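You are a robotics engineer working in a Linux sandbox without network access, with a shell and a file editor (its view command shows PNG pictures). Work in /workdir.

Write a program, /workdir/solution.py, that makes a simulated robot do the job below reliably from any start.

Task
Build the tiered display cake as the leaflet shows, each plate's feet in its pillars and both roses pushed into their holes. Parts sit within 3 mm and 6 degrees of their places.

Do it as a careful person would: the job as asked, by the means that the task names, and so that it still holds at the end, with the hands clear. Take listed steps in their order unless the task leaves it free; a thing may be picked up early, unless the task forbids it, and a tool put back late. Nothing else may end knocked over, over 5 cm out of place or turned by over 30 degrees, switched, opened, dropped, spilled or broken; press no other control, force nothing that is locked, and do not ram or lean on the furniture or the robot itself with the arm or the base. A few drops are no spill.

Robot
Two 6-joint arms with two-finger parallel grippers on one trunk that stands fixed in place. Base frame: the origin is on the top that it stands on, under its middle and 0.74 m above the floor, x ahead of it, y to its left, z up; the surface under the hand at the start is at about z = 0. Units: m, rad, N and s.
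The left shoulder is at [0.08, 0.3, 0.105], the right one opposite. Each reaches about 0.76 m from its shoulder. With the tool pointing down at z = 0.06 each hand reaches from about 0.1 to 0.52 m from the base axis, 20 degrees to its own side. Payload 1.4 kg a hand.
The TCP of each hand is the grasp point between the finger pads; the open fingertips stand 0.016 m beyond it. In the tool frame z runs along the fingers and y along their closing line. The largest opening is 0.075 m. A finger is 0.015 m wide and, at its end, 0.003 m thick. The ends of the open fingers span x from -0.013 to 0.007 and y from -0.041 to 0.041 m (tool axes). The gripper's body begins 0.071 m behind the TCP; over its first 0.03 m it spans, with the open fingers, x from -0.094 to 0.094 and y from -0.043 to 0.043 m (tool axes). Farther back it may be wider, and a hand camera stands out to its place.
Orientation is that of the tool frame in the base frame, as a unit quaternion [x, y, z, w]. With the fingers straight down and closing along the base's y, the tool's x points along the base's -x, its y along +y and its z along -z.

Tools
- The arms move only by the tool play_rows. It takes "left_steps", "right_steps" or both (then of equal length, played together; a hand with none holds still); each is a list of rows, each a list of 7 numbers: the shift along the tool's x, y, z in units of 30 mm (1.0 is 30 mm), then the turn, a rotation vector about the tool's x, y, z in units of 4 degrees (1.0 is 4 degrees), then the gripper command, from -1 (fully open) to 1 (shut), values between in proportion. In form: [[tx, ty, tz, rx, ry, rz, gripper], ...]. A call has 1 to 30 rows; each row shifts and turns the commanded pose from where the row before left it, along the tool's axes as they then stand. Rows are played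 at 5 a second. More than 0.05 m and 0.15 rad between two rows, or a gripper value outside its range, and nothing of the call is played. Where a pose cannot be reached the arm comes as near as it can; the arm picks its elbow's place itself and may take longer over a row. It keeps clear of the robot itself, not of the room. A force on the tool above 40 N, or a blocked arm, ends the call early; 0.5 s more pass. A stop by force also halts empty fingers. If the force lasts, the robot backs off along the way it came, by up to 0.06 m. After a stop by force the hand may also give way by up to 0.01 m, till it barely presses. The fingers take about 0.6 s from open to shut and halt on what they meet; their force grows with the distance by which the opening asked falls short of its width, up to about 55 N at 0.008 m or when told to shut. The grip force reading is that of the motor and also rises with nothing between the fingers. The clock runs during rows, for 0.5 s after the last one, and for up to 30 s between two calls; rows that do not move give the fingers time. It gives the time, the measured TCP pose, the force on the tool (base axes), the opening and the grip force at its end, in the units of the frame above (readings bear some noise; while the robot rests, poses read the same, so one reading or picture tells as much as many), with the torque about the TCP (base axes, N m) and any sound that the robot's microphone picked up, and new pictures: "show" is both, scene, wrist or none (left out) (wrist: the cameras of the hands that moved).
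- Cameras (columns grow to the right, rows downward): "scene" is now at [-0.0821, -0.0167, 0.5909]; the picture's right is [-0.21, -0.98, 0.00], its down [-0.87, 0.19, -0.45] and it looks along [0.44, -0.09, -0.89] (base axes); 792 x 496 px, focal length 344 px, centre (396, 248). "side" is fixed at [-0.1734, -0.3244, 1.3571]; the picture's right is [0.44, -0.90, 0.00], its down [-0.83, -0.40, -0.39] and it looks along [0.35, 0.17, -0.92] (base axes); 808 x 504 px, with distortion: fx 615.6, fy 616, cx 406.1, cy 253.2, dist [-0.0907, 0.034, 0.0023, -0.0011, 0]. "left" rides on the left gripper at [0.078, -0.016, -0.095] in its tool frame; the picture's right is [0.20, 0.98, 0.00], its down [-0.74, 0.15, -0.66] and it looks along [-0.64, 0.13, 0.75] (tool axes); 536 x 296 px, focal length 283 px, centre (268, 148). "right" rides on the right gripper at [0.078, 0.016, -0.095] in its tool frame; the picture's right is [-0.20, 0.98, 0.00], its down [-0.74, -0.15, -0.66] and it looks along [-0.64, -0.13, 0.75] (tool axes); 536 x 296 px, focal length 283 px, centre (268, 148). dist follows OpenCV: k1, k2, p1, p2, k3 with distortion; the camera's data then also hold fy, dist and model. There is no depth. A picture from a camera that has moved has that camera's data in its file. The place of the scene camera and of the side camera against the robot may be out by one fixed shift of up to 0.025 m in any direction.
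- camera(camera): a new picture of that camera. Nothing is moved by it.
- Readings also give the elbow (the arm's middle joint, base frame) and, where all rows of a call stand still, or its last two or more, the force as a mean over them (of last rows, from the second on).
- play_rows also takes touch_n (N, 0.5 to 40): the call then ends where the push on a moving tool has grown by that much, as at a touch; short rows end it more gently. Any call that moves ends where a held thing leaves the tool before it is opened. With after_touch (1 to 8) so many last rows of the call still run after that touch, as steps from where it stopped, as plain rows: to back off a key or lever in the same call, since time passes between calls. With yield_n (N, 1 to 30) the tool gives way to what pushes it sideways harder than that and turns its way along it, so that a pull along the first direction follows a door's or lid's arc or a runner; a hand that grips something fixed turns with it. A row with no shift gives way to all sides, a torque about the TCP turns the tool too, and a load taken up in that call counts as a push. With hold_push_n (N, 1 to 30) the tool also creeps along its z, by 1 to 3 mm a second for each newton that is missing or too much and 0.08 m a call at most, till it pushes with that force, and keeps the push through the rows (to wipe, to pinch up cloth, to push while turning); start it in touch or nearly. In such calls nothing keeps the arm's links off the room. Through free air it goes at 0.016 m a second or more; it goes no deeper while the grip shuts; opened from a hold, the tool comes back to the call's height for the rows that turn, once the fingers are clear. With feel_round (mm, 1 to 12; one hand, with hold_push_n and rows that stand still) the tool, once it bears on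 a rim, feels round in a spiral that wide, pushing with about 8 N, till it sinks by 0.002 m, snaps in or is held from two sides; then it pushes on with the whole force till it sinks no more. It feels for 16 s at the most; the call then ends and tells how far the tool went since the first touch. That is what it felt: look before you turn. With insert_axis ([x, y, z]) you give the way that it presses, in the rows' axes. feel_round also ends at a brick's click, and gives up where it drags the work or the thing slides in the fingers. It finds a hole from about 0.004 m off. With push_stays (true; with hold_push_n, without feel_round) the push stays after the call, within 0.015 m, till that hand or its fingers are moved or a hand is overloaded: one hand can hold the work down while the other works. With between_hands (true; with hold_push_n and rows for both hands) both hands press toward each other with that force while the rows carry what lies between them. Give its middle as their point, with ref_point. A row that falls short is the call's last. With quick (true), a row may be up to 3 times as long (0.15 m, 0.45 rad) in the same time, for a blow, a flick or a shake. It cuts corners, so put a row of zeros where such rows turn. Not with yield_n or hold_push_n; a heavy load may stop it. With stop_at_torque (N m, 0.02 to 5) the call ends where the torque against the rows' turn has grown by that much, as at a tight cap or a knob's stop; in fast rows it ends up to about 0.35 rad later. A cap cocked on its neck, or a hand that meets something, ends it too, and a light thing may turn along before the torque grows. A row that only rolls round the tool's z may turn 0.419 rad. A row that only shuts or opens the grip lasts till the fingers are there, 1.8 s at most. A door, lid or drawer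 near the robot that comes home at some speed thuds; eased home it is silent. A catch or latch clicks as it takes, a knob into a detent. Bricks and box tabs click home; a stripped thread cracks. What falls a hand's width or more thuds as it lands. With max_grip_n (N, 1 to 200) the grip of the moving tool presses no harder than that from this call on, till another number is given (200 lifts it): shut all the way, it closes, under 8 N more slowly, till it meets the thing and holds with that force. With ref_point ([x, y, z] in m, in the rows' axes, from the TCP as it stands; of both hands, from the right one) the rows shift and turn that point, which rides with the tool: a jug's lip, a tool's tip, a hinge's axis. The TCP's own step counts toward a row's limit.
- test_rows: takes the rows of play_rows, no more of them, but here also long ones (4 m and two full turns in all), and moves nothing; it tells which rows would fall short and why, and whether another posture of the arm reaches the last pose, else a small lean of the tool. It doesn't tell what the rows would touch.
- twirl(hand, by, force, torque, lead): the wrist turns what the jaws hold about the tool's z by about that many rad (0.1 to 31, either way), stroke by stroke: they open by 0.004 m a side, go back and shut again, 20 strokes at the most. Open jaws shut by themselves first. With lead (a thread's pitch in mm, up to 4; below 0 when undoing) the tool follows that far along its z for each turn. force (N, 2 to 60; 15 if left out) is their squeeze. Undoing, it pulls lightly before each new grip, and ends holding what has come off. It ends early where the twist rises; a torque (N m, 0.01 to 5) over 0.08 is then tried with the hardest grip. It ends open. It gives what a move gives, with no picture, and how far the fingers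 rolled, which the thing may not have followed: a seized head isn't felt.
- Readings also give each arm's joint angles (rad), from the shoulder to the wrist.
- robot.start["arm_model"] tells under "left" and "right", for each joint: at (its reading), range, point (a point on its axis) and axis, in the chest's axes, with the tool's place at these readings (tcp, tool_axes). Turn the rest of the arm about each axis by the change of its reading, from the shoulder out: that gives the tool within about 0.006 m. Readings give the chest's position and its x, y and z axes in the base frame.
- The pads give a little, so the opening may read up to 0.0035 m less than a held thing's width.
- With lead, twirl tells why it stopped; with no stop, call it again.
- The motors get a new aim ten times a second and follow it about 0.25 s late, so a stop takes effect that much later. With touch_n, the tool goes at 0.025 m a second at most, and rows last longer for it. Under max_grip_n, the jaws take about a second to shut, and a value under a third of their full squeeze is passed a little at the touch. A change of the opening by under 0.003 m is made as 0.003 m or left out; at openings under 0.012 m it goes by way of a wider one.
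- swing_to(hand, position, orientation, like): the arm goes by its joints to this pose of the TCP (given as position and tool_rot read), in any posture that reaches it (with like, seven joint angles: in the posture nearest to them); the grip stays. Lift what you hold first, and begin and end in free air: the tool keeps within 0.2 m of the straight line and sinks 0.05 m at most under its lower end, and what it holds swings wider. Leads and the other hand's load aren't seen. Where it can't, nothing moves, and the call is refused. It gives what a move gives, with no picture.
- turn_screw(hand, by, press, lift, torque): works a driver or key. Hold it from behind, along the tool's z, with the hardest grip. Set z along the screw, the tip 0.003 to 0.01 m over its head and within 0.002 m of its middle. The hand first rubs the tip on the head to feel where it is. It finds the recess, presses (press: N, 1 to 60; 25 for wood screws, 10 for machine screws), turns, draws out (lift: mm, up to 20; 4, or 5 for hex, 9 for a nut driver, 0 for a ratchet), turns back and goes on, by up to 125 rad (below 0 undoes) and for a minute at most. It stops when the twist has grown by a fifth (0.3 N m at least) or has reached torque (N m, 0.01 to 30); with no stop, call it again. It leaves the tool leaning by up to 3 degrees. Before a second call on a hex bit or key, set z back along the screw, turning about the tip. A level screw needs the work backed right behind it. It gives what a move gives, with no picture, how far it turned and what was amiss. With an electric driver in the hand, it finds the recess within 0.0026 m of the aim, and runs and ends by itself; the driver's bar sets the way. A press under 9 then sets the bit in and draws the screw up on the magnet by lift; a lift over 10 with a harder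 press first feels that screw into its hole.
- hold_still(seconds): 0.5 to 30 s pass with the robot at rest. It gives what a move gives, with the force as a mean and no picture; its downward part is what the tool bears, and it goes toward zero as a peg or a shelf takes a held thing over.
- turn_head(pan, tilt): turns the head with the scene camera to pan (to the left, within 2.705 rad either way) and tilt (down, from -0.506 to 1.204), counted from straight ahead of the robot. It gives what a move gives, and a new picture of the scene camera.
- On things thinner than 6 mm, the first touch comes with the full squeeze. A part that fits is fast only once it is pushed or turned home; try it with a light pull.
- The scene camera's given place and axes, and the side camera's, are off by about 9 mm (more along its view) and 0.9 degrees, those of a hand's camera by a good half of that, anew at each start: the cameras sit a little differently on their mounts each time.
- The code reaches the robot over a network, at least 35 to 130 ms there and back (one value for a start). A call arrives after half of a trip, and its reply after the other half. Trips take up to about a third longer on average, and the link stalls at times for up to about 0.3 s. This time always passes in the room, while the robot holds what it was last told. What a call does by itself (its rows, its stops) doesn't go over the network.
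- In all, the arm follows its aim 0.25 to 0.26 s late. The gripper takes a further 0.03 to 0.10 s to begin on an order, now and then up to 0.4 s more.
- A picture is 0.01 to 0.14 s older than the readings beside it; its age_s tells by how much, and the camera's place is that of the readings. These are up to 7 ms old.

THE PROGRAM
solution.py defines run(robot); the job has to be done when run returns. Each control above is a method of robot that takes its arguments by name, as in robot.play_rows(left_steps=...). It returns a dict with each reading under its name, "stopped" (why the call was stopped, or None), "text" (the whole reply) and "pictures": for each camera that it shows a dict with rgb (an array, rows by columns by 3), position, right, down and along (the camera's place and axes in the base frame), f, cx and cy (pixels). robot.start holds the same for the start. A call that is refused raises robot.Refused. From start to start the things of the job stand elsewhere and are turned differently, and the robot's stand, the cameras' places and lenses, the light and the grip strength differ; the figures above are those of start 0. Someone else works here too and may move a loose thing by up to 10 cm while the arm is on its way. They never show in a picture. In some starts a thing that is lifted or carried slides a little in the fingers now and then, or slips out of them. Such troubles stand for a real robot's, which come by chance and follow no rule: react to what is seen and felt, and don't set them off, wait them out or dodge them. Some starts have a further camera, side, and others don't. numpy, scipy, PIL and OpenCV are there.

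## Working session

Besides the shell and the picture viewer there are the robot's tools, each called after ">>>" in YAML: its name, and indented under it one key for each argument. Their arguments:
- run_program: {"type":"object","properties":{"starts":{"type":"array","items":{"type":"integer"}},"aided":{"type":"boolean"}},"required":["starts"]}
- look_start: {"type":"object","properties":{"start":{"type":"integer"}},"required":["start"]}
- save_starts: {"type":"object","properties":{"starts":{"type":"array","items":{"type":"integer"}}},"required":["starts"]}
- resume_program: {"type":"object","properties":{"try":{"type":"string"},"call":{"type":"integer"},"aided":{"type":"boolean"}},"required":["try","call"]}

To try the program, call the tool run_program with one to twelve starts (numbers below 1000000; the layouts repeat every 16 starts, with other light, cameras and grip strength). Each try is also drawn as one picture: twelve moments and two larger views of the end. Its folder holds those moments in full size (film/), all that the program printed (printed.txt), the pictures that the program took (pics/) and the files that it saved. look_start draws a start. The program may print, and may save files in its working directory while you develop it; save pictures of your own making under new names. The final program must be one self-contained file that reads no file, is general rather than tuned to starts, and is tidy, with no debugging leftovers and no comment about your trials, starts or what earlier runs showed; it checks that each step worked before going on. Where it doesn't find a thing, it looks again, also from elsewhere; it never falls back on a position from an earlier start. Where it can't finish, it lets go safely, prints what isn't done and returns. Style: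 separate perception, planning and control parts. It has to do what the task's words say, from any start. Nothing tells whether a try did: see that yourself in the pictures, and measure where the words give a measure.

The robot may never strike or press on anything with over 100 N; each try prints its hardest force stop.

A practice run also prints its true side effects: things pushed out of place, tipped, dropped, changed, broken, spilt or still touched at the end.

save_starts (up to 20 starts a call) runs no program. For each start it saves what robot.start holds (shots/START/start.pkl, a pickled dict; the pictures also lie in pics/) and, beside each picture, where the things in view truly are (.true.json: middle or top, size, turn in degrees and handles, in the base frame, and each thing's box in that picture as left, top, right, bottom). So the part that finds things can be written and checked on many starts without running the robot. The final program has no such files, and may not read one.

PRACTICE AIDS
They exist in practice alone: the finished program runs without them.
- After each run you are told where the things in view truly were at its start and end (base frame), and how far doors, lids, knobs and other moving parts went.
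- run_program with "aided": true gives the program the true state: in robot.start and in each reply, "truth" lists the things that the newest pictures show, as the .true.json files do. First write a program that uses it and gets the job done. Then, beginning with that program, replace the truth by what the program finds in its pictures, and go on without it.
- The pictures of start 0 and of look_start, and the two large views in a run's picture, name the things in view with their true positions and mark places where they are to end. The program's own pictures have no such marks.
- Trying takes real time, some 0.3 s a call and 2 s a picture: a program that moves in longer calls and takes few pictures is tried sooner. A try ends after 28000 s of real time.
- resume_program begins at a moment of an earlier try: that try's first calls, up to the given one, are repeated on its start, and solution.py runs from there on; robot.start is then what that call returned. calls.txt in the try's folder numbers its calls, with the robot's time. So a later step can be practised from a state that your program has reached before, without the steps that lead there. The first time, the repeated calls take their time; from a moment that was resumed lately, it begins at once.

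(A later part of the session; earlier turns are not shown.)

```bash
cd /workdir; cat src/i_scene.py
```

```text
# ======================================================================================
# The job
# ======================================================================================

class Bench:
    """Keeps track of what is where, by taking the cameras to where they see it."""

    SCAN = np.c_[tuple(grid([0.42, 0.17], [0.42, 0.2, -0.02, -0.24, -0.46], [0.0]))]

    def __init__(self, rig):
        self.rig = rig
        self.calibration = Calibration([arm.model for arm in rig.arms], [arm.read_pose for arm in rig.arms])
        self.tiers, self.furniture = {}, {}
        self.loose, self.seated = [], []
        self.explored, self.head = False, None
        self.unrest, self.random, self.futile = 0, np.random.default_rng(0), []

    @property
    def fixtures(self):
        return list(self.tiers.values()) + list(self.furniture.values()) + self.seated

    @property
    def things(self):
        return self.fixtures + self.loose

    @property
    def lost_tiers(self):
        held = [arm.load.shape for arm in self.rig.arms if arm.load]
        return [shape for shape in STANDS if shape not in [*self.tiers, *held]]

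    @property
    def floor(self):
        """The height above which the hands travel."""
        return 0.075 if self.explored and not self.lost_tiers else 0.135

    def besides(self, *ignored):
        return [thing for thing in self.things if thing not in ignored]

    def forget(self, part):
        self.loose = [other for other in self.loose if other is not part]
        self.tiers.pop(part.shape, None)

    def remember(self, part, instead_of=None):
        self.forget(instead_of or part)
        if part.shape in TIER_NAMES:
            self.tiers[part.shape] = part
            self.loose = [other for other in self.loose if other.shape is not part.shape]
        else:
            self.loose.append(part)
        return part

    def build_in(self, part):
        if part.shape not in TIER_NAMES:
            self.forget(part)
            self.seated.append(part)

    # ---- Getting about ----

    def space(self, arm):
        other = self.rig.other(arm)
        return Space(arm.model, self.things, bulk_of(other.model, other.q, other.width, other.load),
                     arm.width, arm.load, self.floor)

    def go(self, arm, q):
        """Takes an arm to a posture. The other arm makes way if it has to and can."""
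        if not np.isfinite(q).all():
            raise Blocked(f"the {arm.hand} arm does not reach that far")
        other, pace = self.rig.other(arm), 0.012 if arm.weight else 0.03
        if other.load or not self.space(arm).crowded(q):
            with suppress(Blocked):
                return arm.travel(self.space(arm), q, pace)
        try:
            self.park(arm if other.load else other)
            return arm.travel(self.space(arm), q, pace)
        except Blocked:
            arm.model.shunned.append(q)
            raise

    def park(self, arm):
        if effort(arm.q, parked(arm.model)) > 0.05:
            arm.travel(self.space(arm), parked(arm.model))

    def park_both(self):
        for arm in self.rig.arms:
            self.park(arm)

    def look(self, arm=None):
        return self.rig.look(arm) if arm else self.rig.look().placed(self.head)

    def lookouts(self, arm, target, ranges, elevations, sights, dislike, others):
        """Postures from which an arm's camera sees a target, each with its cost and the share of sights hidden."""
        other = self.rig.other(arm)
        beside = other.model, other.q if other.load else parked(other.model), other.width
        space = Space(arm.model, self.things,
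                      bulk_of(*beside, other.load, (0, 0.035) if other.load else (0,)), floor=self.floor)
        postures, cameras = viewpoints(space, target, ranges, elevations, asides=(-22, 0, 22))
        outward = cameras[:, :3, 3] - target
        cost = (0.3 * effort(postures, arm.q) + 4 * norm(outward)
                + dislike(unit(outward)) + 0.3 * stretch(arm.model, postures)
                + 8 * (1 + (unit(outward) * cameras[:, :3, 2]).sum(1)))
        cost += self.unrest * unit(outward) @ unit(self.random.normal(size=3))
        cost += sum(3 * ramp(norm(cameras[:, :3, 3] - eye), 0.15, 0.03)
                    for spot, eye in self.futile if norm(spot - target) < 0.04)
        for n in np.argsort(cost)[:150]:
            bodies = Bulk([(arm.model, postures[n], WIDEST), beside])
            hidden = 1 - View(arm.first_picture, cameras[n], bodies).shows(sights, others).mean()
            if hidden < 0.7:
                yield cost[n] + 4 * hidden, arm, postures[n]
            if not hidden:
                break

    def watch(self, target, ranges, elevations, sights=None, dislike=lambda outward: 0, ignored=()):
        """Takes a picture of a target with an empty hand, from the handiest place that has a clear sight of it."""
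        sights, arms = target[None] if sights is None else sights, [arm for arm in self.rig.arms if not arm.load]
        for places in ((ranges, elevations), ((0.2, 0.26, 0.33, 0.4), (8, 20, 35, 50, 65))):
            choices = [choice for arm in arms
                       for choice in self.lookouts(arm, target, *places, sights, dislike, self.besides(*ignored))]
            if choices:
                _, arm, q = min(choices, key=lambda choice: choice[0])
                self.go(arm, q)
                arm.open()
                return self.look(arm)
        raise Blocked("no camera can get a sight of the place")

    def look_down(self, spot, ranges, ignored=None):
        sights = spot + ring(np.repeat([0, 0.025], [3, 6]), 0, np.arange(9))
        return self.watch(spot, ranges, (45, 58, 70), sights, lambda outward: -4 * outward[:, 2],
                          ignored or self.things)

    # ---- Getting to know the place ----

    def explore(self):
        """Finds the large things and calibrates both arms by them; begins anew if that goes wrong."""
        for arm in self.rig.arms:
            arm.anchor()
        for self.unrest, pan in enumerate((0.0, 0.0, 0.5, -0.5)):
            self.calibration.reset()
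            try:
                if self.unrest:
                    self.park_both()
                    self.rig.turn_head(pan)
                self.overview()
                self.calibration.mark(self.tiers[BOTTOM])
                self.park(self.rig.left)
                for arm in self.rig.arms:
                    self.park(self.rig.other(arm))
                    self.survey(arm, BOTTOM, 10, (0.2, 0.26, 0.32))
                self.find_tiers()
                note("calibrated", list(self.tiers.values()))  #D
                self.park_both()
                self.overview(self.tiers[BOTTOM])
                self.explored = True
                return
            except self.rig.mishaps as setback:
                print(f"looking round: {setback}")
                note("SETBACK", setback, '' if isinstance(setback, Setback) else traceback.format_exc())  #D
        raise Setback("the tiers could not be found")

    def overview(self, cake=None):
        """Finds the bottom tier, the leaflet and the rack from the head, and the head's true pose by that tier."""
        view = self.rig.look()
        seen = find_fixture(BOTTOM, view, QUARTER, unsure=0.012)
        if not seen or seen.score < 0.5:
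            raise Setback("the bottom tier is not in sight")
        cake = cake or self.remember(replace(seen, frame=levelled(seen.frame, 0.0)))
        view.frame = self.head = cake.frame @ inverse(nearest_turn(seen.frame, cake.frame)) @ view.frame
        for shape, yaws, lean in ((LEAFLET, range(-30, 31, 6), LEAFLET_LEAN), (RACK, range(-90, 90, 10), 0)):
            found = find_fixture(shape, view, np.array(yaws) * DEG, lean=lean, others=[cake])
            if found and found.score > 0.4:
                self.furniture[shape] = found
        if RACK in self.furniture:
            self.furniture[BRACKETS[RACK]] = Thing(BRACKETS[RACK], self.furniture[RACK].frame)
        note("overview", seen, [t for t in self.furniture.values() if t.score])  #D

    def survey(self, arm, shape, count, ranges):
        """Calibrates an arm by pictures of a tier from many sides."""
        calibration, pictures, misfits = self.calibration, [], []
        postures, _ = viewpoints(self.space(arm), self.tiers[shape].at(UP * shape.top),
                                 ranges, (25, 40, 55, 70, 85), 0.04)
        for q in varied(postures[arm.model.slack(postures) > 0.15], count, arm.q):
            with suppress(Blocked):
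                self.go(arm, q)
            view, others = self.look(arm), self.besides(self.tiers[shape])
            pictures.append(view.colour)
            reach = 0.06 if len(calibration.sightings[arm.model]) < 3 else 0.02
            guess = slide(self.tiers[shape], view, reach, others)
            seen = fit(guess, [view], near(guess.frame, 0.02, 0.06), others, (12, 8, 5, 3, 2))
            if seen.score > 0.55:
                calibration.add(arm.model, arm.read_pose, arm.lag, view, seen)
                expected = view.placed(arm.model.mount).project(arm.model.fingertips(arm.width))
                tips = find_fingertips(pictures, expected) if len(pictures) > 4 else None
                if tips is not None:
                    calibration.tips[arm.model] = view, arm.width, tips
                misfits.append(calibration.solve())
                self.tiers.update(calibration.marks)
            note("cal", arm.hand, guess.score, seen.score, misfits[-1:], view=view, things=[seen])  #D
        if len(misfits) < count // 2 or misfits[-1] > 2.5:
            raise Setback(f"the {arm.hand} camera's pictures of the {TIER_NAMES[shape]} do not agree")

    def find_tiers(self):
        """Looks for the two tiers on their stands: beside the bottom tier first, then all over the table."""
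        self.tiers = {BOTTOM: self.tiers[BOTTOM]}
        self.furniture = {shape: thing for shape, thing in self.furniture.items() if shape in (RACK, LEAFLET)}
        for spot in [self.tiers[BOTTOM].centre + [0.06, -0.25, 0.03], *self.SCAN[::-1]]:
            missing = [shape for shape in STANDS if shape not in self.tiers]
            view = missing and self.look_down(spot, (0.3, 0.34))
            for shape in missing:
                yaws = QUARTER if shape is MIDDLE else [0.0]
                tier = find_fixture(shape, view, yaws, STAND_HEIGHT, others=self.fixtures)
                note("tier", tier, view=view, things=[tier])  #D
                if tier and tier.score > 0.5:
                    self.calibration.mark(self.remember(replace(tier, frame=levelled(tier.frame, STAND_HEIGHT))))
        if len(self.tiers) < 3:
            raise Setback("a tier is not in sight")
        for shape in STANDS:
            self.survey(self.rig.arms[int(self.tiers[shape].centre[1] < 0)], shape, 3, (0.19, 0.24))
        for shape in STANDS:
            self.furniture[STANDS[shape]] = Thing(STANDS[shape], self.tiers[shape].frame)
            self.furniture[BRACKETS[shape]] = Thing(BRACKETS[shape], shift(self.tiers[shape].centre * [1, 1, 0]))

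    # ---- Finding parts ----

    def take_stock(self, view, farthest, on_cake=None):
        """Replaces what is known of the loose parts by what a view shows. One shape is also sought on the tiers."""
        clues = [clue for shape in self.lost_tiers for clue in TIER_CLUES[shape]] + CLUES + BAND_CLUES.get(on_cake, [])
        found = find_parts(view, self.fixtures, farthest, clues)
        note("stock", found, view=view, things=found, others=self.fixtures)  #D

        def outdated(part):
            in_sight = Outline(part, view, self.fixtures).share > 0.9 and norm(part.centre - view.eye) < farthest - 0.05
            return in_sight and (part.shape in (on_cake or ROSE, *STANDS) or not self.on_a_tier(part)) or any(
                norm(part.centre - new.centre) < 0.02 and (new.shape is ROSE) == (part.shape is ROSE) for new in found)
        self.loose = [part for part in self.loose if not outdated(part)] + found
        return found

    def on_a_tier(self, part):
        return any(norm(tier.local(part.centre)[:2]) < tier.shape.radius + 0.01 for tier in self.tiers.values())

    def search(self, names, on_cake=None):
        """Looks over the table and the tiers, with the head and then with the hands, until these parts are known."""
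        def all_known():
            return not Counter(names) - Counter(part.name for part in self.loose)

        self.park_both()
        self.take_stock(self.look(), 1.0)
        places = [(tier.at(UP * tier.shape.top), (0.22, 0.26), on_cake) for tier in self.tiers.values()]
        for spot, ranges, sought in [(spot, (0.3, 0.34, 0.4), None) for spot in self.SCAN] + places:
            if all_known():
                break
            with suppress(Blocked):
                view = self.look_down(spot, ranges)
                self.take_stock(view, 0.5, sought)
                if not all_known():
                    self.futile.append((spot, view.eye))

    def look_again(self, part):
        """Replaces a loose part by what a view from above shows round its place; gives those parts and the view."""
        above = self.look_down(part.centre, (0.21, 0.25, 0.3), self.loose)
        self.forget(part)
        on_cake = part.shape if self.on_a_tier(part) else None
        return self.take_stock(above, norm(above.eye - part.centre) + 0.13, on_cake), above

    def weed_out(self, spared):
        """Looks closely at the loose parts that were seen only faintly: a glint may have been taken for one."""
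        for part in [part for part in self.loose if part.score < 0.56 and part is not spared]:
            if part in self.loose:
                with suppress(Blocked):
                    self.look_again(part)

    def locate(self, name, passed_over=0):
        """A loose part of this name, freshly seen from above and from the side, and those views."""
        def room_round(part):
            return self.on_a_tier(part) + min(other.shape.distance(other.local(part.centre))
                                              for other in self.besides(part))

        known = sorted((part for part in self.loose if part.name == name), key=room_round, reverse=True)
        if not known:
            raise Setback("it is nowhere in sight")
        part = known[passed_over % len(known)]
        for _ in range(3):
            spot = part.centre
            found, above = self.look_again(part)
            found = [part for part in found if part.name == name]
            part = min(found, key=lambda part: norm(part.centre - spot), default=part)
            if found and norm(part.centre - spot) < 0.02:
                break
            self.futile.append((spot, above.eye))
        if not found:
            raise Setback("it is not where it was")
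        aside = self.watch(part.centre, (0.16, 0.2, 0.25), (30, 42, 55), part.at(part.shape.spheres[0]),
                           lambda outward: outward @ (3 * unit(above.eye - part.centre) + [0.7, 0, 0]), [part])
        views, pixel = [above.doubted(), aside.doubted()], above.project(part.centre)
        seen = best([explain_patch(views, pixel, [part.shape], self.besides(part),
                                   levels_under(above, pixel, self.fixtures)),
                     fit_resting(part, views, self.besides(part), (6, 4, 2.5, 2))])
        note("located", part, seen, true_near(seen.centre), view=views, things=[seen], others=self.besides(part))  #D
        if seen.score < 0.35 or (seen.scores < 0.22).any():
            self.futile.append((part.centre, views[np.argmin(seen.scores)].eye))
            raise Setback("two pictures of it do not agree")
        return self.remember(replace(seen, name=name), part), views

    def locate_tier(self, tier):
        """A tier that is not yet built in, freshly seen, and the view of it."""
        others = self.besides(tier)
        for _ in range(3):
            view = self.look_down(tier.centre, (0.22, 0.26, 0.3))
            guess = slide(tier, view, 0.02, others)
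            seen = fit(guess, [view], near(guess.frame, [0.01, 0.01, 0.3 * MM], [0.002, 0.002, 0.1]),
                       others, (10, 6, 4, 2.5, 2))
            note("tier located", seen, true_near(seen.centre), view=view, things=[seen], others=others)  #D
            if seen.score >= 0.5:
                self.remember(seen)
                self.take_stock(view, 0.4)
                return seen, [view]
            self.futile.append((tier.centre, view.eye))
        self.forget(tier)
        raise Setback("it is not where it was")

    def follow_cake(self):
        """Looks whether the bottom tier was shifted or turned, and if so moves all that is built on it along."""
        cake, rough = self.tiers[BOTTOM], find_fixture(BOTTOM, self.look(), [0.0])
        stack = [cake] + [thing for thing in self.besides(cake) if norm(cake.local(thing.centre)[:2]) < 0.09]
        rough = rough if rough and rough.score > 0.45 else cake
        view = self.look_down(rough.at(UP * BOTTOM.top), (0.27, 0.31))
        seen = fit(slide(rough, view, 0.01), [view], near(rough.frame, [0.01, 0.01, 1 * MM], 0.3 * DEG))
        motion = stack_motion(stack, seen.centre, view)
        change = gap(cake.frame, motion @ cake.frame)
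        note("follow", rough, seen, change * ([1e3] * 3 + [57.3] * 3), view=view, things=[t.moved(motion) for t in stack])  #D
        if seen.score > 0.4 and (norm(change[:3]) > 3 * MM or norm(change[3:]) > 2 * DEG):
            for thing in stack:
                thing.frame = motion @ thing.frame

    def anchored(self, view, tier):
        """The view with its camera's pose corrected by what it shows of a tier that is in place, or None."""
        others = self.besides(tier) + [arm.held for arm in self.rig.arms if arm.load]
        seen = fit(tier, [view], near(tier.frame, 1.5 * MM, 0.4 * DEG), others)
        note("anchor", seen.score, gap(tier.frame, seen.frame) * ([1e3] * 3 + [57.3] * 3))  #D
        return view.placed(tier.frame @ inverse(seen.frame) @ view.frame, 0.3 * MM) if seen.score > 0.4 else None
```

```bash
cd /workdir; cat src/g_plan.py
```

```text
@dataclass(frozen=True, eq=False)
class Hold:
    """A way to hold a part, at any azimuth round its axis."""
    tool: np.ndarray    # the tool's pose in the part's frame
    back: np.ndarray    # the way by which the open hand leaves, in tool axes
    dislike: float = 0.0
    can_seat: bool = True


def grip_width(shape):
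    return 4 * MM if shape in STANDS else 2 * shape.radius


def held_width(load):
    """The opening of the fingers round a load."""
    return load.shape.top - load.shape.bottom if end_to_end(load) else grip_width(load.shape)


def axis_holds(height, pad, leans, dislike=0.0, can_seat=True):
    """Holds across a small part's axis. At lean 0 the fingers point down along it."""
    return [Hold(pose(turn(1, np.pi - lean * DEG), UP * height) @ shift(-MM * np.array(pad)),
                 -0.035 * UP, dislike, can_seat)
            for lean in leans]


def rim_holds(shape):
    """Holds on a plate's rim, with the fingers as far in as the cake allows."""
    holds, bearings = [], DEG * np.array([-60, -45, -30, 0, 30, 60, 75, 90])
    for bearing, flip, pitch in zip(*grid(bearings, [1, -1], DEG * np.array([-12, -6, 0, 3, 6]))):
        inward = np.array([np.sin(bearing), 0, np.cos(bearing)])
        centres = np.arange(0.03, 0.1, 0.2 * MM)[:, None] * inward
        clear = ((distances(centres[:, ::2], ArmModel.FINGER[:, :2]) - ArmModel.FINGER[:, 2]).min(1)
                 > shape.profile[3, 0] + 2 * MM)
        plate = pose(turn(0, -flip * pitch)) @ pose(turn(0, -flip * np.pi / 2), centres[clear][0]) @ shift(-2 * MM * UP)
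        holds.append(Hold(inverse(plate), -0.028 * inward, min(400 * pitch ** 2, 7) + 1.5 * (-0.6 < bearing < 1.1)))
    return holds


def holds_for(shape):
    if shape in STANDS:
        return rim_holds(shape)
    leans = np.arange(-170, 181, 10)
    if shape is ROSE:
        return axis_holds(12 * MM, (-1, 0, 4), leans) + axis_holds(12 * MM, (0, 0, 9), leans, 0.7)
    depth, across = 17.5 - shape.radius / MM, leans[np.abs(np.sin(leans * DEG)) > 0.7]
    return (axis_holds(shape.top - 5 * MM, (0, 0, max(7, depth)), leans)
            + axis_holds((shape.top - 4 * MM) / 2, (-2, 0, depth), across, 0.5)
            + axis_holds(2 * MM, (-1, 0, depth), across, 1.5, can_seat=False)
            + [Hold(pose(turn(0, side * np.pi / 2), shape.middle) @ shift(-MM * np.array([aside, 0, depth])),
                    -0.035 * UP, 2 + abs(aside) / 4, can_seat=False) for side in (1, -1) for aside in (-4, 0, 4)])


@dataclass
class Move:
    """A planned pose of a hand, reached along a straight line from a posture a little way off."""
    cost: float
    hand: str
    tool: np.ndarray
    away: np.ndarray
    opening: float = WIDEST
    offer: np.ndarray = None    # in a handover, the pose of the hand that gives

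    def before(self, share=1.0):
        return shift(share * self.away) @ self.tool


def cheapest(moves):
    return min((move for move in moves if move and move.cost < 1e3), key=lambda move: move.cost, default=None)


def cramp(room):
    """A cost for having only this share of the gap that is wanted."""
    return np.where(room > -0.2, 4 * (1 - np.minimum(room, 1)) ** 2 + 10 * ramp(room, 0.3, -0.2), np.inf)


def stretch(model, q):
    """A cost for postures near the arm's limits. It grows each time that one like them proves blocked."""
    slack, blocked = model.slack(q), sum(ramp(norm(q - posture), 0.25, 0.0) for posture in model.shunned)
    return np.where(slack > 0.04, 2 * ramp(slack, 0.2, 0.04) + 4 * ramp(slack, 0.08, 0.04) + 6 * blocked, np.inf)


def touchiness(model, q):
    """A cost for postures in which a slight turn of the tool takes the wrist to its limits."""
    return 3 * ramp(model.slack(q) * np.cos(np.nan_to_num(q[..., 4])), 0.12, 0.03)


def strain(space, tools, away, shares=(0.0, 0.25, 0.5, 1.0)):
    """A cost for working at each tool pose and on the line away from it: 0 if roomy, infinite if impossible."""
    q = np.array([space.model.solve(shift(share * away) @ tools) for share in shares])
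    cost = stretch(space.model, q).max(0)
    room = np.ones(cost.shape)
    for postures in q:
        hopeful = np.isfinite(cost + cramp(room))
        room[hopeful] = np.minimum(room[hopeful], space.room(postures[hopeful]))
    return cost + cramp(room)


STIFFNESS = np.array([80.0, 80.0, 80.0, 10.0, 10.0, 10.0])


def yielding(model, q, point, force):
    """How far the soft joints give way when the tool exerts a force at a point."""
    return model.torques(q, point, force) / STIFFNESS


def other_hand(hand):
    return HANDS[1 - HANDS.index(hand)]


class Delivery:
    """Works out how a part gets to its seat: which hand takes it how, and whether it changes hands."""

    # What it costs to change hands, and to seat a tier facing another way than it did.
    HANDOVER, QUARTER_TURN = 4.0, 1.0

    def __init__(self, shape, seat, space_for):
        """space_for(hand, width, load) gives what a hand has to keep clear of."""
        self.shape, self.seat, self.space_for = shape, seat, space_for
        self.is_tier, self.width, self.holds = shape in STANDS, grip_width(shape), holds_for(shape)
        self.symmetries = pose(turn(2, np.arange(0, 360, 90 if self.is_tier else 10) * DEG))
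        azimuths = pose(turn(2, np.arange(0, 360, 2 if self.is_tier else 10) * DEG))
        self.grasps = np.array([azimuths @ hold.tool for hold in self.holds])
        self.backs = np.array([[hold.back] * len(azimuths) for hold in self.holds])
        self.dislikes = np.array([[hold.dislike] for hold in self.holds])
        self.direct, self.turned = {}, self.QUARTER_TURN * self.is_tier
        for hand in HANDS:
            cost = self.seating_costs(hand, seat @ self.grasps)
            cost[[not hold.can_seat for hold in self.holds]] = np.inf
            any_way = np.tile(cost.reshape(len(cost), len(self.symmetries), -1).min(1), len(self.symmetries))
            self.direct[hand] = np.minimum(cost, any_way + self.turned)

    def seating_costs(self, hand, tools):
        space = self.space_for(hand, released_width(Thing(self.shape, np.eye(4))))
        across = ramp(space.model.side * tools[..., 1, 2], -0.5, 0.6) * (0 if self.is_tier else 1.5)
        cost = strain(space, tools, 0.035 * UP) + across
        if self.is_tier:
            outward = unit((tools[..., :3, 3] - self.seat[:3, 3]) * [1, 1, 0])
            cost = np.maximum(cost, strain(space, tools, 0.032 * outward, (1.0,)))
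        if self.shape is ROSE:
            q = np.nan_to_num(space.model.solve(tools))
            pushing = yielding(space.model, q, self.seat[:3, 3], -20 * UP)
            cost += 10 * norm(pushing) + 3 * ramp(space.model.slack(q + pushing), 0.05, -0.05)
        return cost

    def prospects(self, hand, surcharge=0.0):
        """For each grasp by a hand, what the rest of the way to the seat would cost."""
        passed_on = min(self.direct[other_hand(hand)].min(), self.HANDOVER + self.direct[hand].min())
        return self.dislikes + np.minimum(self.direct[hand], passed_on + self.HANDOVER + surcharge)

    def seating(self, hand, load):
        """The best way round to bring the part, held as it is, down into its seat."""
        tools = self.seat @ self.symmetries @ inverse(load.frame)
        cost = self.seating_costs(hand, tools) + self.turned * (np.arange(len(tools)) > 0)
        return cheapest([Move(cost.min(), hand, tools[cost.argmin()], 0.035 * UP)])

    def onward(self, hand, load):
        """The next move for a part in a hand: into the seat, or over to the other hand."""
        direct = self.seating(hand, load)
        if direct and direct.cost < self.HANDOVER + 2 + self.direct[other_hand(hand)].min():
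            return direct
        return cheapest([direct, self.handover(hand, load)])

    def picking(self, part):
        """The best grasp on the part where it lies, with the rest of its way in mind."""
        frame = part.frame if self.is_tier else axis_frame(part.axis, part.frame[:3, 3])
        tools, options = frame @ self.grasps, []
        fingers, askew = tools[..., :3, 2], np.abs(tools[..., 2, 1])
        if self.is_tier:
            back, slant = (tools[..., :3, :3] @ self.backs[..., None])[..., 0], np.zeros(askew.shape)
            manners = [(22 * MM, back, 0.0), (14 * MM, back, 1.0)]
        else:
            slant = np.where((fingers[..., 2] < -0.2) & (askew < 0.36), 5 * askew + 1 + fingers[..., 2], np.inf)
            upward = 0.04 * unit(UP - fingers)
            manners = [(16 * MM, upward, 0.0), (7 * MM, upward, 1.5), (11 * MM, -0.04 * fingers, 1.0),
                       (11 * MM, upward * UP, 1.0)]
        widths = np.array([held_width(Thing(self.shape, inverse(hold.tool))) for hold in self.holds])
        for hand in HANDS:
            for spare, away, penalty in manners:
                cost, openings = slant + penalty, np.minimum(widths + spare, WIDEST)
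                for opening in set(openings):
                    sound = np.isfinite(slant) & (openings == opening)[:, None]
                    cost[sound] += strain(self.space_for(hand, opening), tools[sound], away[sound])
                total = cost + self.prospects(hand)
                options += [(total[h, a],
                             Move(cost[h, a] + self.holds[h].dislike, hand, tools[h, a], away[h, a], openings[h]))
                            for h, a in enumerate(total.argmin(1))]
        chosen = None
        for hoped, move in sorted(options, key=lambda option: option[0])[:12]:
            if hoped > (chosen.cost - 1 if chosen else 1e3):
                break
            onward = self.onward(move.hand, between_pads(Thing(self.shape, inverse(move.tool) @ frame)))
            if onward:
                chosen = cheapest([chosen, replace(move, cost=move.cost + onward.cost)])
        return chosen

    def second_grasps(self, giver, taker, load, opening, count=40):
        """The grasps that best leave room for the hand that already holds the part, and their costs."""
        hand_parts = giver.group > 3
        radii, wanted = giver.radii[hand_parts], np.where(giver.group[hand_parts] == 5, 2.5 * MM, 10 * MM)

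        def spheres(model, width):
            return np.concatenate([model.links[-1][:, :3], model.finger_centres(width)])

        def room_between(one, other):
            return ((distances(one, other) - radii - radii[:, None]) / (wanted + wanted[:, None])).min()

        tools = (load.frame @ self.grasps).reshape(-1, 4, 4)
        cost = self.prospects(HANDS[taker.side < 0], 3.0).ravel() + 3 * ramp(tools[:, 2, 2], -0.3, 0.5)
        hopeful = np.argsort(cost + np.random.default_rng(0).random(len(cost)))[:2500]
        tools, backs, room = tools[hopeful], self.backs.reshape(-1, 3)[hopeful], np.ones(len(hopeful))
        held = held_width(load)
        for given, taken, share in ((held, opening, 0.4), (held, opening, 0),
                                    (held, self.width, 0), (released_width(load), self.width, 0)):
            giving, taking = spheres(giver, given), apply(tools @ shift(share * backs), spheres(taker, taken))
            room = np.minimum(room, [room_between(centres, giving) for centres in taking])
        cost = self.HANDOVER + cost[hopeful] + cramp(2 * room - 1)
        best_ones = np.argsort(cost + np.random.default_rng(1).random(len(cost)))[:count]
        return tools[best_ones], backs[best_ones], cost[best_ones]

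    def handover(self, hand, load):
        """Where a hand best offers the part, and how the other hand takes it there."""
        opening = self.width + (22 if self.is_tier else 14) * MM
        giving, taking = self.space_for(hand, held_width(load), load), self.space_for(other_hand(hand), opening)
        grasps, backs, grasp_costs = self.second_grasps(giving.model, taking.model, load, opening)
        random, count = np.random.default_rng(0), 12000
        places = random.uniform([0.17, -0.3, 0.1], [0.45, 0.2, 0.33], (count, 3))
        turns = (turn(2, random.uniform(-np.pi, np.pi, count))
                 if self.is_tier else Rotation.random(count, random).as_matrix())
        offers = pose(turns, places) @ inverse(load.frame)
        over_cake = ramp(norm((places - self.seat[:3, 3])[:, :2]), 0.17 + self.shape.radius, 0.1)
        cost = stretch(giving.model, giving.model.solve(offers)) + 5 * (places[:, 2] - 0.1) + 1.5 * over_cake
        offers, cost = offers[np.isfinite(cost)], cost[np.isfinite(cost)]
        reaching = np.transpose([stretch(taking.model, taking.model.solve(offers @ grasp)) for grasp in grasps])
        cost = cost[:, None] + grasp_costs + reaching
        o, g = np.unravel_index(np.argsort(cost, axis=None)[:min(600, np.isfinite(cost).sum())], cost.shape)
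        offers, tools, cost = offers[o], offers[o] @ grasps[g], cost[o, g]
        away = (tools[:, :3, :3] @ backs[g, :, None])[..., 0]
        cost += touchiness(taking.model, taking.model.solve(tools)) * self.is_tier
        cost += (strain(taking, tools, away, (0, 1.3))
                 + strain(giving, offers, offers[:, :3, :3] @ leaving(load), (0, 1.3)))
        moves = []
        for n in np.argsort(cost)[:min(30, np.isfinite(cost).sum())]:
            a, b = (space.model.spheres(space.model.solve(tool[n]), opening)
                    for space, tool in ((giving, offers), (taking, tools)))
            radii, arm_parts = giving.model.radii, giving.model.group < 4
            apart = (distances(a, b) - radii - radii[:, None])[arm_parts | arm_parts[:, None]].min()
            moves.append(Move(cost[n] + cramp(apart / 0.02 - 0.7), other_hand(hand),
                              tools[n], away[n], opening, offers[n]))
        return cheapest(moves)


def setting_down(space, hand):
    """The best way to lay the small part that a hand holds on a free piece of the table."""
    spots = area_spots(0.06)
    room = np.min([thing.shape.distance(thing.local(spots + 0.01 * UP)) for thing in space.things], 0)
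    remote = 5 * norm(spots - [0.25, 0, 0]) + 10 * ramp(room, 0.075, 0.04)
    spots = spots[np.argsort(remote)[:8]]
    resting = np.array(list(resting_poses(space.load.shape, np.zeros(3), (30, 54, 90, 130))))
    spun = resting[::2, None] @ pose(turn(2, np.arange(0, 360, 30) * DEG)) @ inverse(space.load.frame)
    tools = (shift(spots)[:, None] @ spun[spun[..., 2, 2] < -0.2]).reshape(-1, 4, 4)
    steepness = np.abs((tools @ space.load.frame)[:, 2, 2])
    cost = (strain(Space(space.model, space.things, None, space.width + 10 * MM), tools, 0.04 * UP)
            + tools[:, 2, 2] + 3 * steepness)
    return cheapest([Move(cost.min(), hand, tools[cost.argmin()], 0.04 * UP)])


def seated_pose(part, seat):
    """The pose in the seat that takes the least turning of the part."""
    if part.shape in STANDS:
        return nearest_turn(seat, part.frame)
    tilt = np.arccos(np.clip(part.axis @ seat[:3, 2], -1, 1))
    return pose(rot(tilt * unit(np.cross(part.axis, seat[:3, 2]))) @ part.frame[:3, :3], seat[:3, 3])


def as_planned(planned, part):
    change = gap(planned.frame, part.frame)
    return norm(change[:3]) < 6 * MM and norm(change[3:]) < 7 * DEG


def inspections(part):
    """Two pictures that tell a part's pose: target, ranges, elevations, points to see, worth of a low camera."""
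    shape = part.shape
    if shape in STANDS:
        return [(part.at(-0.01 * UP), (0.2, 0.24, 0.28), (25, 35, 45), part.at(ring(shape.radius, 0, np.arange(6))), 0),
                (part.at(-0.02 * UP), (0.15, 0.18, 0.22, 0.26),
                 (-5, 0, 5, 10, 17, 25), part.at(shape.feet - 7 * MM * UP), 6)]
    if shape is ROSE:
        sights = part.at(np.r_[[shape.bottom * UP] * 3, ring(11 * MM, 0, np.arange(6))])
        return [(part.at(-6 * MM * UP), (0.15, 0.18, 0.22, 0.27), (0, 6, 12, 22, 35), sights, 6 * part.axis[2])] * 2
    sights = part.at(ring(shape.radius, np.linspace(shape.bottom - 0.01, shape.top, 12), 2.4 * np.arange(12)))
    return [(part.at(-6 * MM * UP), (0.15, 0.18, 0.22, 0.27), (12, 22, 35), sights, 0)] * 2


def view_dislike(part, keep_low, earlier, tiers):
    """A cost for each direction from a part to a camera. Best is a view across its axis that is unlike the
    earlier ones, has the room's clutter and glare behind it, and does not show petals against a ribbon."""
    petals = part.at(ring(15 * MM, np.linspace(0, ROSE.top, 6), 2.4 * np.arange(6))) if part.shape is ROSE else []

    def dislike(outward):
        alike = sum((outward @ unit(view.eye - part.centre)) ** 2 for view in earlier)
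        end_on = (outward @ part.axis) ** 2 * (part.shape not in STANDS)
        masked = sum(backdrop(petal, -outward, tiers.values())[1] == RIBBON for petal in petals)
        return keep_low * outward[:, 2] + 3 * alike + 3 * end_on + 0.5 * masked + 2 * ramp(outward[:, 0], -0.4, 0.6)
    return dislike


def released_width(load):
    return min(held_width(load) + (26 if load.shape in STANDS else 8) * MM, WIDEST)


def leaving(load):
    """The way, in tool axes, by which an opened hand gets clear of what it held."""
    return -0.028 * unit(load.frame[:3, 3] * [1, 0, 1]) if load.shape in STANDS else -0.035 * UP
```

```bash
cd /workdir; cat src/f_space.py src/h_control.py
```

```text
# ======================================================================================
# Planning
# ======================================================================================

WIDEST = 0.075
POLE = [Thing(drum(50, 0, 75), shift([0.0, 0.0, 0.0])), Thing(drum(30, 0, 600), shift([-0.02, 0.0, 0.0])),
        Thing(drum(70, 0, 600), shift([-0.085, 0.0, 0.0])), Thing(drum(110, 500, 700), shift([-0.06, 0.0, 0.0]))]
ARM_FEET = [Thing(Board((100, 220, 80), VAGUE), shift([0.05, y, 0.0])) for y in (0.3, -0.3)]


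class Space:
    """All that one arm, with a given opening and load, has to keep clear of."""

    # The gap wanted at close work by the base, upper arm, forearm, wrist, hand, fingers and load.
    WANTED = MM * np.array([1, 22, 22, 20, 12, 5, 5])
    # A further berth that they give to things on the table; the long links' bulk is known only roughly.
    BERTH = MM * np.array([0, 18, 12, 4, 0, 0, 0])
    FARTHEST = 0.68

    def __init__(self, model, things, other_arm, width=WIDEST, load=None, floor=0.0):
        self.model, self.things, self.other_arm = model, list(things) + POLE + ARM_FEET, other_arm
        self.width, self.load, self.floor = width, load, floor
        self.keeps_level = bool(load) and load.shape in STANDS
        self.radii, self.group = model.radii, model.group
        if load:
            self.radii = np.r_[self.radii, load.shape.spheres[1]]
            self.group = np.r_[self.group, np.full(len(load.shape.spheres[1]), 6)]

    def spheres(self, q):
        centres = self.model.spheres(q, self.width)
        if not self.load:
            return centres
        return np.concatenate([centres, apply(self.model.tool(q), self.load.at(self.load.shape.spheres[0]))], -2)

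    def gaps(self, q):
        """For each posture, the gap between each sphere of the arm and what is nearest to it."""
        centres = self.spheres(np.atleast_2d(q))
        gaps = np.minimum(centres[..., 2] + 3.5 * MM * (self.group == 5), self.FARTHEST - centres[..., 0])
        for thing in self.things:
            berth = self.BERTH[self.group] * (thing not in POLE + ARM_FEET) + 4 * MM * (thing.shape is LEAFLET)
            close = ((centres - thing.centre) ** 2).sum(-1) < (thing.shape.reach + self.radii + berth + 0.03) ** 2
            close = np.nonzero(close & (self.group > (thing in ARM_FEET)))
            if close[1].size:
                distance = thing.shape.distance(thing.local(centres[close]))
                gaps[close] = np.minimum(gaps[close], distance - berth[close[1]])
        own = self.group < 2
        for which, others, radii in [(self.group > 2, centres[:, own], self.radii[own]),
                                     *([(self.group > 0, *self.other_arm)] if self.other_arm else [])]:
            gaps[:, which] = np.minimum(gaps[:, which], (distances(centres[:, which], others) - radii).min(-1))
        # The robot keeps a wide and uncertain berth round the arms' feet, so gaps to those count for less.
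        feet = np.min([foot.shape.distance(foot.local(centres)) for foot in ARM_FEET], 0) - self.radii
        feet = np.where((self.group > 1) & (self.group < 6), np.maximum(feet - 14 * MM, 0.25 * feet), 1.0)
        return np.where(self.group > 0, np.minimum(gaps - self.radii, feet), 1.0)

    def crowded(self, q):
        """Whether the other arm would be in the way of work in this posture."""
        return (distances(self.spheres(q), self.other_arm[0]) - self.other_arm[1] - self.radii[:, None]).min() < 0.06

    def room(self, q, wanted=None):
        """For each posture, the tightest gap as a share of the gap wanted; below 0 if out of reach."""
        q = np.atleast_2d(q)
        wanted = self.WANTED[self.group] if wanted is None else wanted
        room = np.full(len(q), -9.0)
        usable = np.flatnonzero(self.model.slack(q) > 0.03)
        for first in range(0, len(usable), 200):
            some = usable[first:first + 200]
            room[some] = (self.gaps(q[some]) / wanted).min(1)
        return room

    def daring(self, q):
        """How high the load is carried and how far a tier is tilted, in units of a harmless amount."""
        if not self.load:
            return np.zeros((len(q), 2))
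        frames = self.model.tool(q) @ self.load.frame
        return np.c_[frames[:, 2, 3] / 0.06, np.arccos(np.clip(frames[:, 2, 2], -1, 1)) * self.keeps_level / (8 * DEG)]

    def detour(self, random, spread):
        """A random change of posture; with a tier in the hand, one that does not tilt it."""
        change = random.normal(0, spread, 6)
        if self.keeps_level:
            change[3], change[5] = -change[1] - change[2], 0.0
        return change

    def route(self, start, goal, margin=0.022):
        """Corners of a way through joint space that stays clear and above the floor, or None (RRT-connect).

        Near its ends the way may be as tight as they are. It carries the load as low and level as it can.
        """
        ends = np.array([start, goal])
        end_gaps, end_centres, end_daring = self.gaps(ends), self.spheres(ends), self.daring(ends).max(0)
        least_slack, attempt = min(self.model.slack(ends).min() - 0.02, 0.02), 0

        def free(a, b):
            q = np.linspace(a, b, 2 + int(np.abs(b - a).max() / 0.035))
            if (self.daring(q) > end_daring + 1 + attempt / 300).any():
                return False
            centres = self.spheres(q)
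            gone = norm(centres - end_centres[:, None])
            lowest = np.minimum((end_centres[:, None, :, 2] - 3 * MM + 0.15 * gone).min(0), self.floor + self.radii)
            return ((centres[..., 2] >= lowest)[:, self.group > 2].all() and self.model.slack(q).min() > least_slack
                    and (self.gaps(q) >= np.minimum((end_gaps[:, None] - 2 * MM + 0.1 * gone).min(0), margin)).all())

        if free(start, goal):
            return [goal]
        random, trees = np.random.default_rng(len(self.model.shunned)), [[[start]], [[goal]]]
        for attempt in range(1500):
            grown, other = trees[attempt % 2], trees[1 - attempt % 2]
            target = np.clip(start + random.random() * (goal - start) + self.detour(random, 0.3 + attempt / 500),
                             self.model.LOW + [0.1, 0.1, 0.6, 0.1, 0.1, 0.1], self.model.HIGH - 0.1)
            branch = min(grown, key=lambda way: norm(way[-1] - target))
            corner = branch[-1] + (target - branch[-1]) * min(1.0, random.uniform(0.1, 0.7) / norm(target - branch[-1]))
            if not free(branch[-1], corner):
                continue
            grown.append(branch + [corner])
            rest = min(other, key=lambda way: norm(way[-1] - corner))
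            if free(corner, rest[-1]):
                way = (grown[-1] + rest[::-1])[::1 if attempt % 2 == 0 else -1]
                corners, at = [], 0
                while at < len(way) - 1:
                    at = next(n for n in range(len(way) - 1, at, -1) if n == at + 1 or free(way[at], way[n]))
                    corners.append(way[at])
                return corners
        return None


def parked(model):
    """The posture in which an arm waits while the other one works."""
    return model.solve(pose(turn(2, 0.3 * model.side) @ turn(1, 135 * DEG), [0.28, 0.39 * model.side, 0.27]))


def bulk_of(model, q, width=WIDEST, load=None, drops=(0.0,)):
    """Centres and radii of the spheres that the other arm has to keep out of, also as this one sinks by the drops."""
    space = Space(model, [], None, width, load)
    radii = space.radii + MM * np.array([6, 12, 12, 12, 12, 0, 0])[space.group]
    return np.concatenate([space.spheres(q) - drop * UP for drop in drops]), np.tile(radii, len(drops))


def distances(a, b):
    """Distances between all points of a and all points of b."""
    squares = (a ** 2).sum(-1)[..., None] + (b ** 2).sum(-1)[..., None, :] - 2 * a @ np.swapaxes(b, -1, -2)
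    return np.sqrt(np.maximum(squares, 0))


def effort(q, start):
    return norm((q - start) * [1, 1, 1, 0.6, 0.6, 0.4])


def viewpoints(space, target, ranges, elevations, margin=0.025, asides=(0,)):
    """Postures in which the hand's camera has the target ahead of the fingers, and its poses there."""
    azimuth, elevation, distance, roll, aside = grid(np.arange(0, 360, 20) * DEG, np.array(elevations) * DEG, ranges,
                                                     np.arange(0, 360, 30) * DEG, np.array(asides) * DEG)
    outward = ring(np.cos(elevation), np.sin(elevation), azimuth)
    cameras = (axis_frame(-outward, target + distance[:, None] * outward)
               @ pose(turn(2, roll) @ turn(1, aside) @ turn(0, -9 * DEG)))
    q = space.model.solve(cameras @ inverse(space.model.mount))
    good = (space.room(q, margin) > 1) & (space.model.slack(q) > 0.08)
    good[good] = (space.spheres(q[good])[..., 2] - space.radii)[:, space.group > 2].min(1) > space.floor
    return q[good], cameras[good]


def varied(postures, count, start):
    """Some postures that differ as much as they can, in an order that keeps the ways short."""
    chosen = list(postures[np.argsort(effort(postures, start))[:1]])
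    while len(chosen) < min(count, len(postures)):
        chosen.append(postures[np.argmax(effort(postures[:, None], np.array(chosen)).min(1))])
    while chosen:
        start = chosen.pop(int(np.argmin(effort(np.array(chosen), start))))
        yield start


# ======================================================================================
# Control
# ======================================================================================

class Setback(Exception):
    """A step did not go as planned; the job looks again and tries anew."""


class Blocked(Setback):
    """An arm could not get to where it was sent, but touched nothing."""


class Arm:
    """Moves one arm through rows, and corrects the lag of its soft joints by the readings."""

    FRICTION = DEG * np.array([0.2, 0.45, 0.35, 0.4, 0.5, 0.4])
    USUAL_LEAD = DEG * np.array([0, -0.3, -0.4, -0.3, 0, 0])
    WAIST_PLAY = np.array([0.002, 0, 0, 0, 0, 0])

    def __init__(self, rig, hand):
        self.rig, self.hand, self.model = rig, hand, ArmModel(hand)
        self.first_picture = rig.robot.start["pictures"][hand]
        self.model.mount = inverse(self.read_pose) @ picture_frame(self.first_picture)
        self.command = self.last_pose = self.read_pose
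        self.heading, self.lag, self.lead = np.zeros((3, 6))
        self.opening = self.width
        self.load, self.weight, self.way_out = None, 0.0, None

    def read(self, name):
        return np.array(self.rig.reading[f"{self.hand}_{name}"])

    @property
    def read_pose(self):
        return pose(Rotation.from_quat(self.read("tool_rot")).as_matrix(), self.read("position"))

    def follow(self):
        """Takes in a new reading. No weight loads the waist, so it trails its motor by the gears' play."""
        before, now = self.model.motors(np.array([self.last_pose, self.read_pose]))
        self.lag, self.last_pose = np.clip(self.lag + before - now, -self.WAIST_PLAY, self.WAIST_PLAY), self.read_pose

    @property
    def q(self):
        return self.model.true_joints(self.model.motors(self.read_pose) + self.lag)

    @property
    def aim(self):
        return self.model.motors(self.command) + self.model.offsets

    @property
    def tool(self):
        return self.model.tool(self.q)

    @property
    def width(self):
        return float(self.read("width"))

    @property
    def held(self):
        return self.load.moved(self.tool)

    @property
    def holds(self):
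        return bool(self.load) and self.width > (1.5 if self.load.shape in STANDS else 4) * MM

    def anchor(self):
        """Makes the robot's commanded pose and this arm's idea of it one and the same."""
        note("anchoring", self.hand, np.degrees(self.aim - self.aim_for(self.q)).round(1), self.weight)  #D
        self.weight *= self.holds
        self.command = self.model.as_read(self.aim_for(self.q))
        with suppress(self.rig.robot.Refused):
            self.rig.take(self.rig.robot.swing_to(
                hand=self.hand, position=self.command[:3, 3].tolist(), like=self.read("joint angles").tolist(),
                orientation=Rotation.from_matrix(self.command[:3, :3]).as_quat().tolist()))

    def play(self, corners, pace=0.01, rest=0, **options):
        """Goes through the joint corners at up to pace metres a row, and then rests for some rows."""
        aims = [self.aim]
        for corner in corners:
            steps = gap(*(self.model.tool(np.linspace(aims[-1], corner, 21))[part] for part in (np.s_[:-1], np.s_[1:])))
            length = 20 * max(norm(steps[:, :3]).max(), norm(steps[:, 3:]).max() / 4)
            change = corner - aims[-1]
            self.heading = np.where(np.abs(change) > 1e-4, np.sign(change), self.heading)
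            aims += list(np.linspace(aims[-1], corner, 2 + int(length / pace))[1:])
        aims += [aims[-1]] * rest
        tools = self.model.as_read(np.array(aims))
        steps = gap(np.eye(4), inverse(tools[:-1]) @ tools[1:]) / np.repeat([0.03, 4 * DEG], 3)
        rows = np.c_[steps, np.full(len(steps), np.clip(1 - 2 * self.opening / WIDEST, -1, 1))].round(9)
        for first in range(0, len(rows), 30):
            options[f"{self.hand}_steps"] = rows[first:first + 30].tolist()
            self.rig.take(self.rig.robot.play_rows(**options))
            stopped = self.rig.reading["stopped"]
            if stopped or "out of reach" in self.rig.reading["text"]:
                self.anchor()
                self.model.shunned.append(self.q)
                message = f"the {self.hand} arm's move ended early: {stopped or 'out of reach'}"
                raise Setback(message) if stopped else Blocked(message)
            self.command = tools[:first + 31][-1]

    def aim_for(self, q, force=0.0):
        """The command that holds the arm in a posture while its load bears down on something with a force."""
        if not self.load:
            return q + self.lead
        point = apply(self.model.tool(q), self.load.centre[None])[..., 0, :]
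        return q + self.lead + yielding(self.model, q, point, (self.weight - force) * UP)

    def learn_lead(self):
        """At rest in free air, notes how far the command is ahead of the arm, and the load's share in that."""
        if self.weight:
            sag = (self.aim_for(self.q) - self.aim_for(self.q, 1.0)) / self.FRICTION
            unusual = (self.lead + self.aim - self.aim_for(self.q) - self.USUAL_LEAD) / self.FRICTION
            self.weight = float(np.clip(self.weight + sag @ unusual / (sag @ sag + 3), 0.3, 6))
        self.lead = np.clip(self.lead + self.aim - self.aim_for(self.q), -5 * self.FRICTION, 5 * self.FRICTION)

    def travel(self, space, goal, pace=0.03):
        corners = space.route(self.q, goal) or space.route(self.q, goal, margin=0.008)
        if not corners:
            raise Blocked(f"the {self.hand} arm has no clear way")
        eased, self.lead, self.way_out = [], self.USUAL_LEAD, None
        for start, end in zip([self.q] + corners, corners):
            share = min(0.2, 0.03 / max(np.abs(end - start).max(), 1e-6))
            eased += [start + k * (end - start) for k in (share, 0.5, 1 - 2 * share, 1 - 0.5 * share, 1)]
        self.play(self.aim_for(np.array(eased)), pace, rest=1)
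        if (np.abs(self.aim - self.aim_for(self.q)) > 3.5 * self.FRICTION).any():
            self.anchor()
        self.learn_lead()

    def glide(self, goal, pace=0.008):
        """Moves the tool along a straight line. Friction changes sides in the joints that turn back."""
        start = self.tool
        way = gap(start, goal)
        count = 1 + int(max(norm(way[:3]), norm(way[3:]) / 4) / pace)
        q = self.model.solve(np.array([nudge(start, way * n / count) for n in range(1, count + 1)]))
        if not (self.model.slack(q) > -0.02).all():
            self.model.shunned.append(self.q)
            raise Blocked(f"a straight move of the {self.hand} arm leaves its reach")
        turning_back = np.clip((self.q - q) * self.heading, 0, self.FRICTION)
        self.play(self.aim_for(q) - self.heading * turning_back, 1.5 * pace, rest=1)

    @property
    def held_back(self):
        """Whether the tool is so far behind its command that it must be leaning on something."""
        return norm(gap(*self.model.tool(np.array([self.aim_for(self.q), self.aim])))[:3]) > 0.013

    def settle(self, goal, tolerance=0.5 * MM, point=np.zeros(3), until=lambda: False):
        """Corrects the command until the tool, and above all a point on it, rests at the goal."""
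        q = self.model.solve(goal)
        for gain in (1.0, 0.9, 0.7, 0.6, 0.5, 0.5):
            miss = gap(self.tool @ shift(point), goal @ shift(point))
            settled = max(norm(miss[:3] / tolerance), norm(miss[3:] / tolerance) / 20) < 1
            if self.held_back or until():
                return
            if settled or norm(miss[:3]) > 0.025 or not np.isfinite(q).all():
                break
            change = np.where(np.abs(q - self.q) > 0.03 * DEG, q - self.q, 0)
            self.play([self.aim + gain * (change - self.heading * self.FRICTION * (change * self.heading < 0))], rest=1)
        self.learn_lead()

    def reach(self, goal, pace=0.008, **settling):
        self.glide(goal, pace)
        self.settle(goal, **settling)

    def withdraw(self):
        """Goes back along the straight line by which the hand went in among things, as far as it reaches."""
        if self.way_out is not None:
            ends = [nudge(self.tool, share * gap(self.tool, self.way_out)) for share in (1.0, 0.8, 0.6)]
            self.glide(next((end for end in ends if self.model.slack(self.model.solve(end)) > -0.02), ends[-1]), 0.006)
        self.way_out = None

    def press(self, goal, force):
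        """Pushes the load straight down with a force, on the upright line through the goal."""
        q = self.model.solve(shift(UP * (self.tool[2, 3] - goal[2, 3] - 1 * MM)) @ goal)
        self.play([self.aim_for(q if np.isfinite(q).all() else self.q, force)], rest=2)

    def bear(self, weight):
        """Takes the load's weight over, or hands it back, without moving."""
        self.weight = weight
        self.play([self.aim_for(self.q)], rest=1)

    def open(self, width=WIDEST):
        self.opening, self.load, self.weight = width, None, 0.0
        if abs(self.width - width) > 2 * MM:
            self.play([], rest=2, max_grip_n=200)

    def grip(self, force):
        self.opening = 0.0
        self.play([], rest=4, max_grip_n=force)


def picture_frame(picture):
    axes = np.c_[picture["right"], picture["down"], picture["along"]]
    return pose(Rotation.from_matrix(axes).as_matrix(), picture["position"])


class Rig:
    """The robot: its two arms and its cameras."""

    def __init__(self, robot):
        self.robot, self.reading = robot, robot.start
        self.left, self.right = self.arms = [Arm(self, hand) for hand in HANDS]
        self.balances = {name: View(robot.start["pictures"][name], None, None).table_balance()
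                         for name in HANDS + ("scene",)}

    @property
    def mishaps(self):
        """What ends an attempt: a setback, a refused call, or figures that do not work out."""
        return Setback, self.robot.Refused, ValueError

    def take(self, reading):
        self.reading = reading
        for arm in self.arms:
            arm.follow()

    def arm(self, hand):
        return self.arms[HANDS.index(hand)]

    def other(self, arm):
        return self.right if arm is self.left else self.left

    def turn_head(self, aside):
        pan, tilt = self.robot.start["head pan, tilt"]
        self.robot.turn_head(pan=pan + aside, tilt=tilt)

    def look(self, arm=None):
        """A new view from an arm's camera, or from the head's."""
        name = arm.hand if arm else "scene"
        picture = self.robot.camera(camera=name)["pictures"][name]
        frame = arm.tool @ arm.model.mount if arm else picture_frame(picture)
        return View(picture, frame, Bulk([(a.model, a.q, a.width) for a in self.arms]), self.balances[name])
```

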